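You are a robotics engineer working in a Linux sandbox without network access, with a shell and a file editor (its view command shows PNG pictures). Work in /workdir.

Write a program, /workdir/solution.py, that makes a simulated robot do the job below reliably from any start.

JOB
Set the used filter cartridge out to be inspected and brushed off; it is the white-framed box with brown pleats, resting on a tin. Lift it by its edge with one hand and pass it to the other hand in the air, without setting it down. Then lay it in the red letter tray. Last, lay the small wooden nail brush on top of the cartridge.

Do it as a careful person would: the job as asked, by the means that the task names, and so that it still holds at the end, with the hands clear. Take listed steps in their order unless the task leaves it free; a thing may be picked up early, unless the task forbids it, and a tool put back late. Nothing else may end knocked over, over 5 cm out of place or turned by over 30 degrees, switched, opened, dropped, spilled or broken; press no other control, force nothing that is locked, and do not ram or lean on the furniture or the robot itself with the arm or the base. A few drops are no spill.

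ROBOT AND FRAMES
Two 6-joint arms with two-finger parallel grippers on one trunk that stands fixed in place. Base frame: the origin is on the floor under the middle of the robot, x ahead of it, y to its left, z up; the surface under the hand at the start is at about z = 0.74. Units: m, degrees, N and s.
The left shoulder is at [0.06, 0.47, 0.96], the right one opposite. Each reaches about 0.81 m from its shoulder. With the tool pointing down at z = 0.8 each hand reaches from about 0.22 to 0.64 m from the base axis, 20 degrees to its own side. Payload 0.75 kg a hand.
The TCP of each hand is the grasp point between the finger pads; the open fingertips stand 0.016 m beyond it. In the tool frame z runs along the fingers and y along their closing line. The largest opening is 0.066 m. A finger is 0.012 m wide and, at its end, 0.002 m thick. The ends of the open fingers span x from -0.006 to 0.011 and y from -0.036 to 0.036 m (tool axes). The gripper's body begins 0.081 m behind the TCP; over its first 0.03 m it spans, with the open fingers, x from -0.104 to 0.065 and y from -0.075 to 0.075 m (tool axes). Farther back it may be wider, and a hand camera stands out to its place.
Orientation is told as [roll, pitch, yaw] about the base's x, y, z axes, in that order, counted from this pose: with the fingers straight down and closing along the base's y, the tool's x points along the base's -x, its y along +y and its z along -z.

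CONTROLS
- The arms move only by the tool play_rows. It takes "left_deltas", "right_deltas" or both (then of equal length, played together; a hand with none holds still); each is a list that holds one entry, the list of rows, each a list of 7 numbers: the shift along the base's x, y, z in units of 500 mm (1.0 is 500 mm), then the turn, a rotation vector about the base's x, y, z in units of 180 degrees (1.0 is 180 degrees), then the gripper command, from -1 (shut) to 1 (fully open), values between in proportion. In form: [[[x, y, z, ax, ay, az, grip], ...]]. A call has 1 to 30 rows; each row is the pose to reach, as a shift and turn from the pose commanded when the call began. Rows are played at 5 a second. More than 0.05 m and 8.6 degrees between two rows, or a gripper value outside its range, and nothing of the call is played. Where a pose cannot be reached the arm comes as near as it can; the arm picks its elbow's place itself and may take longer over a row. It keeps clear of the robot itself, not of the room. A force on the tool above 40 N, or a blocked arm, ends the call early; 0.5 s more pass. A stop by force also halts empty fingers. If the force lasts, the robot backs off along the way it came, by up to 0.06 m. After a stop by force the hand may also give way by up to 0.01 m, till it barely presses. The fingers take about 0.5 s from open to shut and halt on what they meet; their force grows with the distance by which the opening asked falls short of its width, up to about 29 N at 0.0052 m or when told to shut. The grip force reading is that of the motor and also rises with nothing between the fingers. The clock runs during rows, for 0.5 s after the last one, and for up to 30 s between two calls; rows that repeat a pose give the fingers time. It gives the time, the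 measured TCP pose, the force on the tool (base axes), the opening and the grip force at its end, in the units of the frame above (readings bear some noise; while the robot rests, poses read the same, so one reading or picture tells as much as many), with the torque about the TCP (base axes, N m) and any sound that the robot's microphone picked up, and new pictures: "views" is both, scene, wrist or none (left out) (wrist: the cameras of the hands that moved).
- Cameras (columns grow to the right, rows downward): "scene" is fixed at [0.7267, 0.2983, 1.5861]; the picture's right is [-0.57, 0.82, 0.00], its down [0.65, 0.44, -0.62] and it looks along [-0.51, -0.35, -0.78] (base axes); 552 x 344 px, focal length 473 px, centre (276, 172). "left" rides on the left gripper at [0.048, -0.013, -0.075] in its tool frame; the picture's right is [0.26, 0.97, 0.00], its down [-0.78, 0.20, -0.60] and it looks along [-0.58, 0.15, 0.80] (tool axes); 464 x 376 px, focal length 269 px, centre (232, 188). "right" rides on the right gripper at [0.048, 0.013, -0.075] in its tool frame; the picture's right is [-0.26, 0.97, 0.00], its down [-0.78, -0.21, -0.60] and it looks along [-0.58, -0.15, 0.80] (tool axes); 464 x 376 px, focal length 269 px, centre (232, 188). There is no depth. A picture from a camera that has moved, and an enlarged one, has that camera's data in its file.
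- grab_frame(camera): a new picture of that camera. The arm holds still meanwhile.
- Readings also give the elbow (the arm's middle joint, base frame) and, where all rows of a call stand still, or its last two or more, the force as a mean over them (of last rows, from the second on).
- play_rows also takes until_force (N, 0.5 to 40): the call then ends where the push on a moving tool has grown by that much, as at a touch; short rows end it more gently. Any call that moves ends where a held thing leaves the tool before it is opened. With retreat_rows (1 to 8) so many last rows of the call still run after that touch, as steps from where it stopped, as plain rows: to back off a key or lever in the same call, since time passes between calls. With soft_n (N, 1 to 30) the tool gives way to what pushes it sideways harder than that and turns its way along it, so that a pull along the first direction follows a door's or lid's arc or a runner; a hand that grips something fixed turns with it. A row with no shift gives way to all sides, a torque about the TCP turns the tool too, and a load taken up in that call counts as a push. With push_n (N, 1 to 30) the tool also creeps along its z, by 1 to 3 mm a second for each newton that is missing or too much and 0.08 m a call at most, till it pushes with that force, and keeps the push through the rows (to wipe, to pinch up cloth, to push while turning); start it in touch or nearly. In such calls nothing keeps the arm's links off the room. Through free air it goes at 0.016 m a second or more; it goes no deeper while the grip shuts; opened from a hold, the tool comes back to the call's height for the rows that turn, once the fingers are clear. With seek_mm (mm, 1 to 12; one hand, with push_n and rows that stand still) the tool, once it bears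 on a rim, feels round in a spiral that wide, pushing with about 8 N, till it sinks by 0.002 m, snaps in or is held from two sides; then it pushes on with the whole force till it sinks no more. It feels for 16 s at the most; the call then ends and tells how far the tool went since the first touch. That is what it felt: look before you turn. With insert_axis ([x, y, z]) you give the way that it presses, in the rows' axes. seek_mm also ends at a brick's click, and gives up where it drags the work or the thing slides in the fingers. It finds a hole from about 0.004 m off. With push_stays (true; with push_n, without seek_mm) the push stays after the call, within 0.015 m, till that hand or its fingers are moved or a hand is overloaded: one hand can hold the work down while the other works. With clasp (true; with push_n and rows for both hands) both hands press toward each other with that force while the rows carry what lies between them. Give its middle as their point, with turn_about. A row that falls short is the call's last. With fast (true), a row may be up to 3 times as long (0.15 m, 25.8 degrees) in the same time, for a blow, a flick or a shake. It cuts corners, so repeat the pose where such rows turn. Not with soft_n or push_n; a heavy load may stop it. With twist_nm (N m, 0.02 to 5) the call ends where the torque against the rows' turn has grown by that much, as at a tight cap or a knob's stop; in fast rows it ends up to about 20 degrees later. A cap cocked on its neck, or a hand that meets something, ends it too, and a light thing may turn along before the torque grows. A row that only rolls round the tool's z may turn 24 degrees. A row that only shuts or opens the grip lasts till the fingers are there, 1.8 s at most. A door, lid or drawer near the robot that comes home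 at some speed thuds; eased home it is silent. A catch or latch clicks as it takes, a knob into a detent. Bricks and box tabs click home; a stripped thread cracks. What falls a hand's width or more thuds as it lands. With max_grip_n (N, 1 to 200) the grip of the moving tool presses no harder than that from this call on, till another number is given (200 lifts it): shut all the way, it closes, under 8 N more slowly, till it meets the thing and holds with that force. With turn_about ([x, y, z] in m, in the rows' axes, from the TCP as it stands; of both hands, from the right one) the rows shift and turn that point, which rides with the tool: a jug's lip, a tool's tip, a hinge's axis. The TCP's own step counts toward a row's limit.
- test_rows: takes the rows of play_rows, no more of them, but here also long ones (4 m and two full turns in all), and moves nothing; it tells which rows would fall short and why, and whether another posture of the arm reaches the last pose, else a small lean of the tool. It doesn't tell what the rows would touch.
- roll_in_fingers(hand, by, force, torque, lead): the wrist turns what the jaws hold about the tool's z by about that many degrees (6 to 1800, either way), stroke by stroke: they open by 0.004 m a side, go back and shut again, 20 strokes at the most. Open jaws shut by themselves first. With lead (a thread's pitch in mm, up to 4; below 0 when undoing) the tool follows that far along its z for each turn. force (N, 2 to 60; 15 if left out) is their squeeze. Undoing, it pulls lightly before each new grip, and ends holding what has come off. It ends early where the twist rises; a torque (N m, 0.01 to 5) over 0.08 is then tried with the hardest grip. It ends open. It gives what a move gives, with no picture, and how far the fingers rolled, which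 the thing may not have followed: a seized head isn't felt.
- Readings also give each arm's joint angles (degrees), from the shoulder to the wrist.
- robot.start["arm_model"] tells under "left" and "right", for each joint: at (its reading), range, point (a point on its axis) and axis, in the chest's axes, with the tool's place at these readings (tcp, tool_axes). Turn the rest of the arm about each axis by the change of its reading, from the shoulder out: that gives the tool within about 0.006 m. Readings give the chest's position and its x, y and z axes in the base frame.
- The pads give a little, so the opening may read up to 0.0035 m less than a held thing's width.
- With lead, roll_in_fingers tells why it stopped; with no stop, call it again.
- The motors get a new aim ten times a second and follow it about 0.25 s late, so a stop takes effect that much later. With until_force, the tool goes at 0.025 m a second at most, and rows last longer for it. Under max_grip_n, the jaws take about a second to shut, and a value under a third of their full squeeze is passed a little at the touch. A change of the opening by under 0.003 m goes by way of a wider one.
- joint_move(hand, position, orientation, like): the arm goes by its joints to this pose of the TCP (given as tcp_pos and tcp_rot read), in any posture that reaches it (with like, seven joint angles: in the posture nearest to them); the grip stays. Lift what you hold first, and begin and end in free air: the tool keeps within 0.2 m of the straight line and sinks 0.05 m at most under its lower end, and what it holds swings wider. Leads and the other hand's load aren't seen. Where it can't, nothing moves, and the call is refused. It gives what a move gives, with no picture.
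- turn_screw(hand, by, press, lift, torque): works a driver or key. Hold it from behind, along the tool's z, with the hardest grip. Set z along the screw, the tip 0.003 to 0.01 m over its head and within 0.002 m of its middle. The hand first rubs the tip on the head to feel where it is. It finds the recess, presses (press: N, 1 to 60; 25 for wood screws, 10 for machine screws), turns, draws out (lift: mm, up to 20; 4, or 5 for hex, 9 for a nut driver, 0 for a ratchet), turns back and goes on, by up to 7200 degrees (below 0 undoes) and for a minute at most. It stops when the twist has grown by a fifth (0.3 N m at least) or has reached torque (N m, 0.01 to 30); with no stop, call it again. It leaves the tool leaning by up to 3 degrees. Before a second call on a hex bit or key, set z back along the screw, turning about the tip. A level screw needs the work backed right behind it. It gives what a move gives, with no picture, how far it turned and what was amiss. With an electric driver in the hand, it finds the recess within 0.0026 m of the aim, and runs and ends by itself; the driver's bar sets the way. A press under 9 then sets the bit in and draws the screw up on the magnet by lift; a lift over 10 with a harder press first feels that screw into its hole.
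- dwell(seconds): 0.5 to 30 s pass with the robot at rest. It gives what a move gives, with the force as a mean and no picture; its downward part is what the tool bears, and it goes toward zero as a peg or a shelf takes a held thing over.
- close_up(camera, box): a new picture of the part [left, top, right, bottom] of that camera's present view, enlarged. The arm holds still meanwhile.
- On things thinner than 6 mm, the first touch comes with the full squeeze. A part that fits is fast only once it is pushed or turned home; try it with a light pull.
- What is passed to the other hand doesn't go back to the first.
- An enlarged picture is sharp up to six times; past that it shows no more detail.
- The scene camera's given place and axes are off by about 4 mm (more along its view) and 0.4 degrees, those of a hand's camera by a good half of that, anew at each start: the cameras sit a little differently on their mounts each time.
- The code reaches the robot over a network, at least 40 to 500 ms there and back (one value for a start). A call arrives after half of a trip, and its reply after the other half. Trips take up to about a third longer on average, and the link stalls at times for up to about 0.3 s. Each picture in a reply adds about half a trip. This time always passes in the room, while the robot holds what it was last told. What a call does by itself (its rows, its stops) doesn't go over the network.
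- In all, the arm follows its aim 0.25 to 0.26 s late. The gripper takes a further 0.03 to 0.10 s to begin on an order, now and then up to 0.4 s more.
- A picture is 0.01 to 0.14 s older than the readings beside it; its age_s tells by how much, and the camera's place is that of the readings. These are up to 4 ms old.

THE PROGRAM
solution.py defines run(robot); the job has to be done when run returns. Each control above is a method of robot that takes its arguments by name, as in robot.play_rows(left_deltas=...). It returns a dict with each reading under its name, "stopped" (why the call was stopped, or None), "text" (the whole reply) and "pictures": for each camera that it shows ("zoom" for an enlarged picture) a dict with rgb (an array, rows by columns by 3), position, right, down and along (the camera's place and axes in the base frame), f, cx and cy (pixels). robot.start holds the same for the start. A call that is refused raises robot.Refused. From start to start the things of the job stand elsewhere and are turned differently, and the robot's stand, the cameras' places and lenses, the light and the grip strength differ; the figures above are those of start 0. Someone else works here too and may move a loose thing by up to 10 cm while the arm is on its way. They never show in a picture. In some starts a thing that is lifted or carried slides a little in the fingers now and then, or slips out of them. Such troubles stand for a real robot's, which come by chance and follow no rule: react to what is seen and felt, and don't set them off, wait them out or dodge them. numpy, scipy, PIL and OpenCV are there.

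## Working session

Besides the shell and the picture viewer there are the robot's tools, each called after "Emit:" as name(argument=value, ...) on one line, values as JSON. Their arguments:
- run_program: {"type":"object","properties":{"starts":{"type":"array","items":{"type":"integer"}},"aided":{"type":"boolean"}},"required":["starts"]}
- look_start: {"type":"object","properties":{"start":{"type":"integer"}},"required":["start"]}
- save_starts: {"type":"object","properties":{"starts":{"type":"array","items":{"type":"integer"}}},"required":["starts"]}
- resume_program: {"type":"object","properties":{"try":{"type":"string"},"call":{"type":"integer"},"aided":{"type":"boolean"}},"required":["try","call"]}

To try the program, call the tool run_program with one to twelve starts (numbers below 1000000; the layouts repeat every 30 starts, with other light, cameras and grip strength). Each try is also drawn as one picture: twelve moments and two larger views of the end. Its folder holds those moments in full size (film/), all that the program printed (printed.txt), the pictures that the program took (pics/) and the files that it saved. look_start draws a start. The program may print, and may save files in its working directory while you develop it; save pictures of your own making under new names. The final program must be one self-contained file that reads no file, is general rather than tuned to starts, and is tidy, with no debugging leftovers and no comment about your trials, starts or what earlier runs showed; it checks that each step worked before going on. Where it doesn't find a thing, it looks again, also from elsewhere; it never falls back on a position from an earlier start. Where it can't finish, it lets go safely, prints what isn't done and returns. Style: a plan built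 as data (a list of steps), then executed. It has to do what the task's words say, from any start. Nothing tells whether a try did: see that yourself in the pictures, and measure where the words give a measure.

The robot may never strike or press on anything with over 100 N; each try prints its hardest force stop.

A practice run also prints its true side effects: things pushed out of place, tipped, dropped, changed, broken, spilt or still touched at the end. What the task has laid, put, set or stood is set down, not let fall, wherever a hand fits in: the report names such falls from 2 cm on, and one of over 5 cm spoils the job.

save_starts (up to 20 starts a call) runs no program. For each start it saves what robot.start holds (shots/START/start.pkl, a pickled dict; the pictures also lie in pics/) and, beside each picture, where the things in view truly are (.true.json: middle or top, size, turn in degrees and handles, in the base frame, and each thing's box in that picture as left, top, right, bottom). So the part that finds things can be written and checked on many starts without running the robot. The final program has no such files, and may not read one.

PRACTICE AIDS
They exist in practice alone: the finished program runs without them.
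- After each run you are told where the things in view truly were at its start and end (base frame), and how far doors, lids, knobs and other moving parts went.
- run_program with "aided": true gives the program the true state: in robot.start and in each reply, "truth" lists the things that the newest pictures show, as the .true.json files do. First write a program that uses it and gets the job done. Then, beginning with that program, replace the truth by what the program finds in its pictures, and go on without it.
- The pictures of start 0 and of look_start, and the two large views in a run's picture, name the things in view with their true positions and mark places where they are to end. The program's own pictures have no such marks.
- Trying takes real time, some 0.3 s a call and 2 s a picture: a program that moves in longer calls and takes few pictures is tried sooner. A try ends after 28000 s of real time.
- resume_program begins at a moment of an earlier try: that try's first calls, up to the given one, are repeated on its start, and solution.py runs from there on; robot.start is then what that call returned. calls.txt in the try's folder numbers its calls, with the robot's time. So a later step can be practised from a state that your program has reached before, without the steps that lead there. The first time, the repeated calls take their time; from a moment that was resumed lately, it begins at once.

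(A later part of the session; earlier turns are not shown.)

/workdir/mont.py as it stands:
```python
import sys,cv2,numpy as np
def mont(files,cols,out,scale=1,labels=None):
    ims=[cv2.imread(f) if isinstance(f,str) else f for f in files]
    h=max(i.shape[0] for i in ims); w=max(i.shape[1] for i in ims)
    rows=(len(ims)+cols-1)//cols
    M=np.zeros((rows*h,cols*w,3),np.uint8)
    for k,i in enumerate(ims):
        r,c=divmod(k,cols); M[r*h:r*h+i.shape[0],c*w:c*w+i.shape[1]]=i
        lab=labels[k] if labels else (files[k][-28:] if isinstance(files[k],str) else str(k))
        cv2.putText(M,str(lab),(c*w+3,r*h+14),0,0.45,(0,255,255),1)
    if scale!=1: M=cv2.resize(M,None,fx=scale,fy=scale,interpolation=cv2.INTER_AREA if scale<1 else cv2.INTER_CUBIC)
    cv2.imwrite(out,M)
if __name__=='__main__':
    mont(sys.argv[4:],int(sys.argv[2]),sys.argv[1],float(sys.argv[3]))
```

Emit:
run_program(starts=[3,1,0], aided=true)

```text
start 3: the program ran to its end; ended at 105 s after 79 calls; force stops 0; side effects: none; picture: runs/011_start3/film.png
truly, at the start (base frame, m): used filter cassette middle [0.37, 0.15, 0.87], turned -90.0 degrees; offcut tray top [0.41, -0.15, 0.744], turned -90.0 degrees; nail brush middle [0.263, -0.403, 0.757], turned -111.0 degrees; letter tray middle [0.41, -0.15, 0.772], turned -90.0 degrees; key ring tin middle [0.37, 0.15, 0.78], turned -90.0 degrees; amber laser shield middle [0.772, -0.275, 1.06], slid to 0.165 (shut 0.0, open 0.165); metal card middle [0.569, 0.041, 0.743], turned -90.0 degrees
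truly, at the end (base frame, m): used filter cassette middle [0.409, -0.114, 0.764], turned -90.0 degrees; offcut tray top [0.41, -0.148, 0.744], turned -90.0 degrees; nail brush middle [0.263, -0.403, 0.757], turned -111.0 degrees; lid middle [0.37, 0.15, 0.828], turned -90.0 degrees; key ring tin middle [0.37, 0.15, 0.78], turned -90.0 degrees; letter tray middle [0.41, -0.148, 0.772], turned -90.0 degrees; grey spacer middle [0.538, 0.084, 0.748], turned -90.0 degrees
truly, parts that move: amber laser shield slides from 0 (shut) to 165 (open) mm: 165 at the start, 165 to 165 on the way, 165 at the end
e 0.010 r m1.00 d [-0.6  0.5  4. ] [-0.1 -0.  -0.1] tcp [-5.5  0.9 -4.4]
 36  44.1 slide 0.010 r m1.00 d [-0.4 -0.3 -0.3] [ 0.   0.  -0.1] tcp [-4.4 -1.1 -1.1]
 38  46.5 slide 0.038 r m1.00 d [-0.2  0.   2.4] [-0.1 -0.  -0.4] tcp [21.5  0.1 -0.7]
 40  48.6 shut r [ 0.328 -0.059  0.94 ] [86.3, 0.5, -1.1] o 0.0396 g 24.2 | cart [0.356, -0.002, 0.962] y-93.0 t3 z[0.935, 0.99] [0.41, -0.15, 0.772]
 43  52.7 passed r [ 0.328 -0.059  0.939] [85.9, 0.4, -1.0] o 0.0396 g 24.0 | cart [0.356, -0.002, 0.96] y-93.0 t3 z[0.933, 0.987] [0.41, -0.15, 0.772]
 47  61.4 watch tray p [ 0.37  -0.137  0.784] yaw -87 tilt 16 share 0.69 err [-40.  13.  44.] 
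 51  66.6 watch tray p [ 0.416 -0.164  0.756] yaw -0 tilt 2 share 0.86 err [  6. -14.  16.] 
 54  71.4 in hand r m1.00 d [ 0.4  0.2 -0.5] [-0.1 -0.  -0.4] tcp [21.6 -0.1  0.5]
 55  71.4 watch 0.61 none 0.39
 57  74.0 watch 0.52 tray [ 0.416 -0.164] rel [ 16.  20. 170.] yaw -0.9 tilt 28.7 share 0.61 err [-1. -1.  0.] | cart [0.427, -0.129, 0.91] y-89.0 t29 z[0.846, 0.975]
 59  75.9 watch 0.49 tray [ 0.416 -0.164] rel [ -1.  33. 148.] yaw -0.4 tilt 33.4 share 0.73 err [-0.  0.  0.] | cart [0.409, -0.117, 0.888] y-89.0 t33 z[0.822, 0.953]
 62  79.6 in hand r m1.00 d [ 0.   0.5 -0.5] [-0.1 -0.  -0.5] tcp [21.5 -0.3  0.5]
 63  79.6 watch 0.53 tray [ 0.416 -0.164] rel [ 7. 30. 97.] yaw 0.3 tilt 32.3 share 0.91 err [ 1. -3. -1.] | cart [0.416, -0.117, 0.838] y-91.0 t33 z[0.774, 0.903]
 65  82.3 stood r [ 0.393 -0.169  0.83 ] [51.4, -2.5, 1.2] o 0.0396 g 24.0 | cart [0.41, -0.114, 0.808] y-90.0 t33 z[0.744, 0.872] [0.41, -0.15, 0.772]
 67  84.5 open r [ 0.393 -0.169  0.828] [51.3, -2.2, 1.1] o 0.0658 g 0.2 | cart [0.409, -0.118, 0.801] y-91.0 t28 z[0.744, 0.858] [0.41, -0.15, 0.772]
 69  87.6 propped r m1.00 d [-2.7 -0.5  0.9] [1.3 0.  0.4] tcp [29.7  0.5  8.8]
 69  87.6 edge in tool [-0.0001 -0.038  -0.0162] reaching 0.03223077758444034
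 70  87.6 steep r [ 0.396 -0.164  0.815] [37.8, -2.3, 0.8] o 0.0658 g 0.2 | cart [0.409, -0.115, 0.797] y-92.0 t24 z[0.744, 0.85] [0.41, -0.15, 0.772]
 72  90.4 drawn r [ 0.395 -0.175  0.83 ] [37.7, -2.4, 1.0] o 0.0658 g 0.2 | cart [0.408, -0.114, 0.798] y-91.0 t25 z[0.744, 0.853] [0.41, -0.15, 0.772]
 74  93.3 low r [ 0.394 -0.176  0.803] [37.6, -2.3, 0.9] o 0.0658 g 0.2 | cart [0.409, -0.112, 0.786] y-90.0 t15 z[0.744, 0.828] [0.41, -0.148, 0.772]
 77  99.3 laid 0.00 none 0.36
Stopped: the cartridge is not seen in the tray. Not done: check that it lies in the tray; lay the brush on the cartridge.

start 1: the program ran to its end; ended at 93 s after 69 calls; force stops 0; side effects: none; picture: runs/011_start1/film.png
truly, at the start (base frame, m): used filter cassette middle [0.37, 0.15, 0.87], turned -90.0 degrees; offcut tray top [0.41, -0.15, 0.744], turned -90.0 degrees; nail brush middle [0.446, -0.331, 0.757], turned 13.0 degrees; key ring tin middle [0.37, 0.15, 0.78], turned -90.0 degrees; letter tray middle [0.41, -0.15, 0.772], turned -90.0 degrees; metal card middle [0.569, 0.041, 0.743], turned -90.0 degrees
truly, at the end (base frame, m): used filter cassette middle [0.406, -0.115, 0.764], turned -90.0 degrees; offcut tray top [0.41, -0.149, 0.744], turned -90.0 degrees; nail brush middle [0.446, -0.331, 0.757], turned 13.0 degrees; lid middle [0.37, 0.15, 0.828], turned -90.0 degrees; key ring tin middle [0.37, 0.15, 0.78], turned -90.0 degrees; letter tray middle [0.41, -0.149, 0.772], turned -90.0 degrees; grey spacer middle [0.538, 0.084, 0.748], turned -90.0 degrees
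truly, parts that move: amber laser shield slides from 0 (shut) to 165 (open) mm: 165 at the start, 165 to 165 on the way, 165 at the end
.  1.6] tcp [-69.8  -1.9  39.5]
 28  35.0 lean 0.42 r m1.00 d [0.  4.7 0. ] [-0.9  0.4 -2.3] tcp [-69.7 -10.   39. ]
 30  37.6 slide -0.025 r m1.00 d [-0.7 -8.1  1.6] [ 0.4 -0.   1.7] tcp [-41.2  10.7  -3.5]
 33  41.2 slide 0.010 r m1.00 d [-2.  -0.8 -1. ] [-0.2 -0.  -0.4] tcp [-3.1  1.  -0.8]
 35  43.3 slide 0.038 r m1.00 d [-0.1 -1.1 -0.4] [-0.2 -0.  -0.2] tcp [20.1  0.8  1.4]
 37  45.4 shut r [ 0.337 -0.067  0.954] [92.9, 2.2, 0.4] o 0.0397 g 22.2 | cart [0.353, -0.008, 0.956] y-94.0 t3 z[0.931, 0.981] [0.41, -0.15, 0.772]
 40  49.4 passed r [ 0.337 -0.066  0.952] [92.6, 2.3, 0.4] o 0.0397 g 22.2 | cart [0.353, -0.007, 0.954] y-94.0 t3 z[0.929, 0.978] [0.41, -0.15, 0.772]
 44  57.8 watch tray p [ 0.424 -0.164  0.761] yaw 2 tilt 4 share 0.92 err [ 14. -14.  21.] 
 47  62.5 in hand r m1.00 d [ 1.7  0.2 -1.3] [-0.3 -0.  -0.5] tcp [20.3 -0.   1.3]
 48  62.5 watch 0.75 tray [ 0.424 -0.164] rel [ 25.   8. 202.] yaw -3.7 tilt 32.8 share 0.47 err [-1. -9. -1.] | cart [0.436, -0.133, 0.943] y-93.0 t31 z[0.877, 1.01]
 50  65.2 watch 0.62 tray [ 0.424 -0.164] rel [  1.  40. 152.] yaw 2.7 tilt 31.5 share 0.87 err [ 1. -1. -1.] | cart [0.41, -0.109, 0.893] y-88.0 t32 z[0.828, 0.957]
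 52  67.5 in hand r m1.00 d [-0.4  0.5 -1.3] [-0.2 -0.  -0.4] tcp [20.7 -0.4  1.3]
 53  67.5 watch 0.65 tray [ 0.424 -0.163] rel [ 2. 29. 93.] yaw 0.6 tilt 34.2 share 0.94 err [ 3. -4. -3.] | cart [0.409, -0.117, 0.836] y-90.0 t34 z[0.771, 0.9]
 55  70.2 stood r [ 0.397 -0.164  0.843] [56.0, 3.8, 2.5] o 0.0397 g 21.8 | cart [0.407, -0.115, 0.808] y-90.0 t33 z[0.744, 0.873] [0.41, -0.15, 0.772]
 57  73.0 open r [ 0.397 -0.163  0.841] [55.8, 4.1, 2.0] o 0.0659 g 0.7 | cart [0.407, -0.116, 0.801] y-91.0 t27 z[0.744, 0.857] [0.41, -0.15, 0.772]
 59  76.0 propped r m1.00 d [-3.4  4.7  4.7] [-0.2  0.   0. ] tcp [29.6 -4.7  5.3]
 59  76.0 edge in tool [ 0.0046 -0.0348 -0.0175] reaching 0.03352557168113152
 60  76.0 steep r [ 0.398 -0.157  0.83 ] [42.2, 3.8, 2.4] o 0.066 g 1.1 | cart [0.408, -0.112, 0.8] y-90.0 t27 z[0.744, 0.856] [0.41, -0.15, 0.772]
 62  78.7 drawn r [ 0.4   -0.17   0.846] [42.2, 3.8, 2.1] o 0.0658 g 0.7 | cart [0.408, -0.111, 0.801] y-90.0 t28 z[0.744, 0.859] [0.41, -0.15, 0.772]
 64  81.7 low r [ 0.398 -0.173  0.814] [42.0, 4.3, 2.7] o 0.0662 g 0.7 | cart [0.406, -0.113, 0.787] y-90.0 t16 z[0.744, 0.83] [0.41, -0.149, 0.772]
 67  87.5 laid 0.00 none 0.35
Stopped: the cartridge is not seen in the tray. Not done: check that it lies in the tray; lay the brush on the cartridge.

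start 0: the program ran to its end; ended at 99 s after 68 calls; force stops 0; side effects: none; picture: runs/011_start0/film.png
truly, at the start (base frame, m): used filter cassette middle [0.37, 0.2, 0.87], turned -90.0 degrees; offcut tray top [0.353, -0.103, 0.744], turned -179.0 degrees; nail brush middle [0.373, -0.348, 0.757], turned -96.0 degrees; key ring tin middle [0.37, 0.2, 0.78], turned -90.0 degrees; letter tray middle [0.353, -0.103, 0.772], turned -179.0 degrees; metal card middle [0.569, 0.091, 0.743], turned -90.0 degrees; grey spacer middle [0.597, 0.134, 0.748], turned -90.0 degrees
truly, at the end (base frame, m): used filter cassette middle [0.355, -0.057, 0.764], turned 180.0 degrees; offcut tray top [0.353, -0.103, 0.744], turned -179.0 degrees; nail brush middle [0.373, -0.348, 0.757], turned -96.0 degrees; lid middle [0.37, 0.2, 0.828], turned -90.0 degrees; key ring tin middle [0.37, 0.2, 0.78], turned -90.0 degrees; letter tray middle [0.353, -0.103, 0.772], turned -179.0 degrees; grey spacer middle [0.538, 0.134, 0.748], turned -90.0 degrees
truly, parts that move: amber laser shield slides from 0 (shut) to 165 (open) mm: 165 at the start, 165 to 165 on the way, 165 at the end
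]
 26  35.2 lean 0.52 r m0.57 d [ 0.  15.8  0. ] [-0.4  0.8 -0.8] tcp [-80.3 -21.6  57.8]
 29  40.0 slide -0.025 r m0.80 d [2.2 0.  4.6] [-0.  0. -0.] tcp [-43.   -1.7  -2.5]
 32  44.0 slide 0.010 r m0.74 d [-0.3  0.   2.4] [-0.1  0.   1. ] tcp [-5.4  0.4  1.7]
 34  46.2 slide 0.038 r m0.62 d [ 1.8 -0.   0.9] [-0.5 -0.  -0.7] tcp [19.9  0.2 -1.1]
 36  48.5 shut r [ 0.311 -0.071  0.973] [86.9, -5.7, 44.6] o 0.0395 g 29.1 | cart [0.258, -0.005, 0.978] y-137.0 t4 z[0.95, 1.005] [0.353, -0.103, 0.772]
 39  52.8 passed r [ 0.31  -0.072  0.969] [86.9, -5.2, 44.7] o 0.0395 g 29.3 | cart [0.258, -0.005, 0.973] y-137.0 t3 z[0.947, 1.0] [0.353, -0.103, 0.772]
 43  61.4 watch tray p [ 0.357 -0.098  0.731] yaw -87 tilt 4 share 0.62 err [ 4.  5. -9.] 
 46  66.6 in hand r m0.63 d [ 2.   0.  -1.4] [-0.1 -0.   0.7] tcp [20.  -0.3  1.4]
 47  66.6 watch 0.44 tray [ 0.357 -0.098] rel [-45.   5. 209.] yaw -1.1 tilt 24.5 share 0.53 err [ 7. -7.  4.] | cart [0.364, -0.051, 0.945] y-180.0 t23 z[0.879, 1.01]
 49  69.5 watch 0.32 tray [ 0.356 -0.098] rel [-49.   3. 153.] yaw -0.3 tilt 24.1 share 0.94 err [ 5. -6.  3.] | cart [0.361, -0.049, 0.89] y-178.0 t24 z[0.826, 0.953]
 51  72.1 in hand r m0.52 d [-1.9  0.  -0.5] [-1.6 -0.  -1.1] tcp [21.9  0.4  0.5]
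 52  72.1 watch 0.30 tray [ 0.357 -0.098] rel [-43.   3.  94.] yaw 0.2 tilt 26.0 share 0.97 err [ 7. -3. -0.] | cart [0.358, -0.053, 0.834] y-178.0 t25 z[0.768, 0.9]
 54  75.0 stood r [ 0.35  -0.131  0.842] [64.5, -3.7, 5.0] o 0.0395 g 28.9 | cart [0.359, -0.051, 0.809] y-178.0 t24 z[0.744, 0.873] [0.353, -0.103, 0.772]
 56  77.3 open r [ 0.349 -0.131  0.84 ] [64.6, -3.7, 5.3] o 0.0659 g 0.8 | cart [0.358, -0.053, 0.8] y-179.0 t20 z[0.744, 0.857] [0.353, -0.103, 0.772]
 58  80.6 propped r m0.45 d [-1.4 -0.  -0.8] [ 0.8 -0.  -1.1] tcp [30.1  0.7  9.4]
 58  80.6 edge in tool [ 0.0003 -0.0394 -0.015 ] reaching 0.031015206350676623
 59  80.6 steep r [ 0.347 -0.124  0.825] [46.6, -3.3, 5.6] o 0.0659 g 0.5 | cart [0.356, -0.051, 0.797] y-180.0 t18 z[0.744, 0.851] [0.353, -0.103, 0.772]
 61  83.7 drawn r [ 0.35  -0.136  0.838] [46.1, -3.8, 5.2] o 0.0659 g 0.4 | cart [0.357, -0.051, 0.799] y-179.0 t19 z[0.744, 0.853] [0.353, -0.103, 0.772]
 63  86.8 low r [ 0.347 -0.138  0.809] [46.6, -3.5, 5.5] o 0.0659 g 0.4 | cart [0.355, -0.05, 0.784] y180.0 t11 z[0.744, 0.825] [0.353, -0.103, 0.772]
 66  92.9 laid 0.00 none 0.98
Stopped: the cartridge is not seen in the tray. Not done: check that it lies in the tray; lay the brush on the cartridge.
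```

```bash
cd /workdir && head -22 runs/011_start3/printed.txt; head -18 runs/011_start1/printed.txt; head -18 runs/011_start0/printed.txt; python3 mont.py v/m1.jpg 4 0.9 runs/011_start3/d0{47,51,55,63,77}.jpg runs/011_start1/d0{48,67}.jpg runs/011_start0/d0{43,47,52,66,58}.jpg
```

```text
  1   0.0 find tray p [ 0.41  -0.15   0.738] yaw -1 tilt 0 share 0.66 err [ 0. -0. -2.] 
  2   0.0 find cartridge p [0.371 0.15  0.866] yaw -0 tilt 0 share 0.98 err [ 1. -0. -4.] 
  4   4.9 look p [0.381 0.141 0.879] yaw 1 tilt 3 share 0.98 err [11. -9.  9.] 
  6   7.8 line up l m0.57 d [-3.5  0.  -5.6] [-0.3  0.   1.9] tcp [-77.2   0.6  52.1]
  6   7.8 lean 0.64 l m0.57 d [0.  7.9 0. ] [0.3 1.  0.6] tcp [-78.2  -6.3  50.8]
  9  12.0 slide -0.025 l m0.63 d [-7.2 -0.   2.5] [-0.   0.  -0.1] tcp [-32.7   0.5  -2.6]
 11  13.7 slide -0.025 l m0.72 d [-1.5 -0.   0. ] [-0.2  0.  -0.6] tcp [-40.2   0.1  -0.6]
 13  15.9 slide 0.010 l m0.69 d [0.8 0.  0.1] [ 0. -0.  0.] tcp [-6.2 -0.6  0.4]
 15  18.0 slide 0.038 l m0.58 d [-0.8  0.  -0.4] [-1.   0.  -0.7] tcp [22.2  0.7  0.3]
 17  20.1 shut l [0.389 0.216 0.87 ] [-89.9, -2.3, 3.2] o 0.0399 g 23.8 | cart [0.37, 0.149, 0.87] y-90.0 t1 z[0.849, 0.891] [0.41, -0.15, 0.772]
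 19  22.8 lifted l [0.389 0.216 0.976] [-89.6, -1.6, 3.0] o 0.0399 g 24.1 | cart [0.37, 0.149, 0.974] y-90.0 t2 z[0.95, 0.997] [0.41, -0.15, 0.772]
 22  28.5 offered l [0.377 0.066 0.965] [-89.3, 0.3, -0.2] o 0.0399 g 24.1 | cart [0.353, -0.001, 0.965] y-93.0 t3 z[0.938, 0.991] [0.41, -0.15, 0.772]
 23  28.5 look p [ 0.367 -0.001  0.947] yaw -5 tilt 3 share 0.97 err [ 13.   0. -18.] 
 26  33.1 line up r m1.00 d [ -3.2   4.1 -24.8] [ 3.2 -0.   2.1] tcp [-76.9   2.5  75.2]
 26  33.1 lean 0.27 r m1.00 d [0. 0. 0.] [0. 0. 0.] tcp [-76.9   2.5  75.2]
 28  35.1 line up r m1.00 d [ 3.  25.7 -2.8] [0.8 0.  1.9] tcp [-84.7 -23.7  50.7]
 28  35.1 lean 0.29 r m1.00 d [0. 0. 0.] [0. 0. 0.] tcp [-84.7 -23.7  50.7]
 30  37.0 line up r m1.00 d [ 1.2 -3.1  0.3] [1.5 0.  4.5] tcp [-82.3  12.   46. ]
 30  37.0 lean 0.46 r m1.00 d [ 0.  -4.6  0. ] [-1.2  2.2 -1.7] tcp [-84.5  13.2  43.2]
 32  39.8 slide -0.025 r m1.00 d [ 3.6 10.2  3.6] [-0.9 -0.  -2.3] tcp [-44.3 -11.8  -2. ]
 34  42.2 slide 0.010 r m1.00 d [-0.6  0.5  4. ] [-0.1 -0.  -0.1] tcp [-5.5  0.9 -4.4]
 36  44.1 slide 0.010 r m1.00 d [-0.4 -0.3 -0.3] [ 0.   0.  -0.1] tcp [-4.4 -1.1 -1.1]
  1   0.0 find tray p [ 0.411 -0.146  0.734] yaw 0 tilt 1 share 0.67 err [ 1.  4. -6.] 
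  2   0.0 find cartridge p [0.373 0.15  0.866] yaw 1 tilt 1 share 0.73 err [ 3.  0. -4.] 
  4   4.9 look p [0.39  0.141 0.886] yaw 4 tilt 4 share 0.99 err [20. -9. 16.] 
  6   7.9 line up l m0.48 d [-10.6   0.   -5.6] [-0.9 -0.   1.8] tcp [-69.9  -4.3  48.9]
  6   7.9 lean 0.66 l m0.48 d [0.  6.3 0. ] [0.7 2.4 2.6] tcp [-72.3  -6.9  46. ]
  9  12.2 slide -0.025 l m0.64 d [-7.9  0.   1.5] [-1.   0.  -2.8] tcp [-32.7  -2.   -1.7]
 11  13.9 slide -0.025 l m0.68 d [ 0.7 -0.   0.5] [ 0.1  0.  -0.6] tcp [-42.2   0.   -2.6]
 13  16.2 slide 0.010 l m0.71 d [2.5 0.  0.2] [0. 0. 0.] tcp [-8.7 -1.  -0.1]
 15  18.3 slide 0.038 l m0.62 d [-0.8  0.  -0. ] [-1.   0.  -0.7] tcp [22.4  0.3  1. ]
 17  20.4 shut l [0.391 0.22  0.871] [-90.4, -1.5, 5.1] o 0.0397 g 21.5 | cart [0.37, 0.149, 0.87] y-90.0 t1 z[0.848, 0.892] [0.41, -0.15, 0.772]
 19  23.0 lifted l [0.392 0.219 0.976] [-89.7, -0.6, 5.0] o 0.0397 g 21.5 | cart [0.372, 0.148, 0.968] y-90.0 t3 z[0.942, 0.993] [0.41, -0.15, 0.772]
 22  28.6 offered l [0.378 0.066 0.965] [-89.2, 0.2, 0.2] o 0.0397 g 21.8 | cart [0.352, -0.007, 0.956] y-94.0 t3 z[0.93, 0.982] [0.41, -0.15, 0.772]
 23  28.6 look p [ 0.338 -0.018  0.932] yaw -3 tilt 4 share 0.73 err [-14. -11. -24.] 
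 26  33.1 line up r m1.00 d [29.3  0.6 -9.9] [ 0.3 -0.   2.3] tcp [-110.5    5.2   59. ]
 26  33.1 lean 0.50 r m1.00 d [ 0.  -1.5 -0. ] [-0.2 -6.3 -0.1] tcp [-103.3    6.3   70.9]
 28  35.0 line up r m1.00 d [-10.3   4.4   7.6] [0.7 0.  1.6] tcp [-69.8  -1.9  39.5]
 28  35.0 lean 0.42 r m1.00 d [0.  4.7 0. ] [-0.9  0.4 -2.3] tcp [-69.7 -10.   39. ]
 30  37.6 slide -0.025 r m1.00 d [-0.7 -8.1  1.6] [ 0.4 -0.   1.7] tcp [-41.2  10.7  -3.5]
  1   0.0 find tray p [ 0.353 -0.114  0.74 ] yaw -89 tilt 0 share 0.93 err [  0. -11.  -0.] 
  2   0.0 find cartridge p [0.371 0.193 0.867] yaw -0 tilt 0 share 0.88 err [ 1. -7. -3.] 
  4   4.9 look p [0.379 0.195 0.879] yaw 4 tilt 1 share 0.99 err [ 9. -5.  9.] 
  6   7.9 line up l m0.47 d [-1.9  0.   5.6] [-0.7  0.   1. ] tcp [-79.4  -1.4  39. ]
  6   7.9 lean 0.65 l m0.47 d [ 0.  11.1  0. ] [ 0.6 -0.8  1.9] tcp [-79.2  -9.4  40.2]
  9  12.2 slide -0.025 l m0.55 d [-10.7   0.    1.8] [-0.7 -0.  -2.8] tcp [-29.7  -1.4  -2.7]
 11  14.0 slide -0.025 l m0.71 d [1.1 0.  0.5] [0. 0. 0.] tcp [-41.5   0.9  -1.3]
 13  16.3 slide 0.010 l m0.75 d [ 0.8 -0.  -1.6] [0. 0. 0.] tcp [-8.  -0.6  3.1]
 15  18.6 slide 0.038 l m0.61 d [ 0.6  0.  -1.6] [-0.7 -0.  -1.1] tcp [21.  -1.   0.2]
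 17  20.8 shut l [0.384 0.27  0.878] [-91.8, 1.8, 4.0] o 0.0397 g 29.8 | cart [0.37, 0.2, 0.87] y-90.0 t1 z[0.849, 0.891] [0.353, -0.103, 0.772]
 19  23.5 lifted l [0.383 0.268 0.986] [-91.5, 2.4, 3.8] o 0.0397 g 29.6 | cart [0.373, 0.198, 0.975] y-90.0 t2 z[0.951, 0.998] [0.353, -0.103, 0.772]
 23  31.4 offered l [0.316 0.045 0.988] [-89.9, 0.5, -45.2] o 0.0397 g 28.9 | cart [0.259, -0.005, 0.974] y-137.0 t3 z[0.947, 1.001] [0.353, -0.103, 0.772]
 24  31.4 look p [ 0.261 -0.001  0.966] yaw -45 tilt 5 share 0.73 err [ 2.  4. -8.] 
 26  35.2 line up r m0.57 d [  0.9   0.  -14.5] [-0.6  0.  -0.9] tcp [-79.7  -4.3  59.2]
 26  35.2 lean 0.52 r m0.57 d [ 0.  15.8  0. ] [-0.4  0.8 -0.8] tcp [-80.3 -21.6  57.8]
 29  40.0 slide -0.025 r m0.80 d [2.2 0.  4.6] [-0.  0. -0.] tcp [-43.   -1.7  -2.5]
 32  44.0 slide 0.010 r m0.74 d [-0.3  0.   2.4] [-0.1  0.   1. ] tcp [-5.4  0.4  1.7]
 34  46.2 slide 0.038 r m0.62 d [ 1.8 -0.   0.9] [-0.5 -0.  -0.7] tcp [19.9  0.2 -1.1]
```

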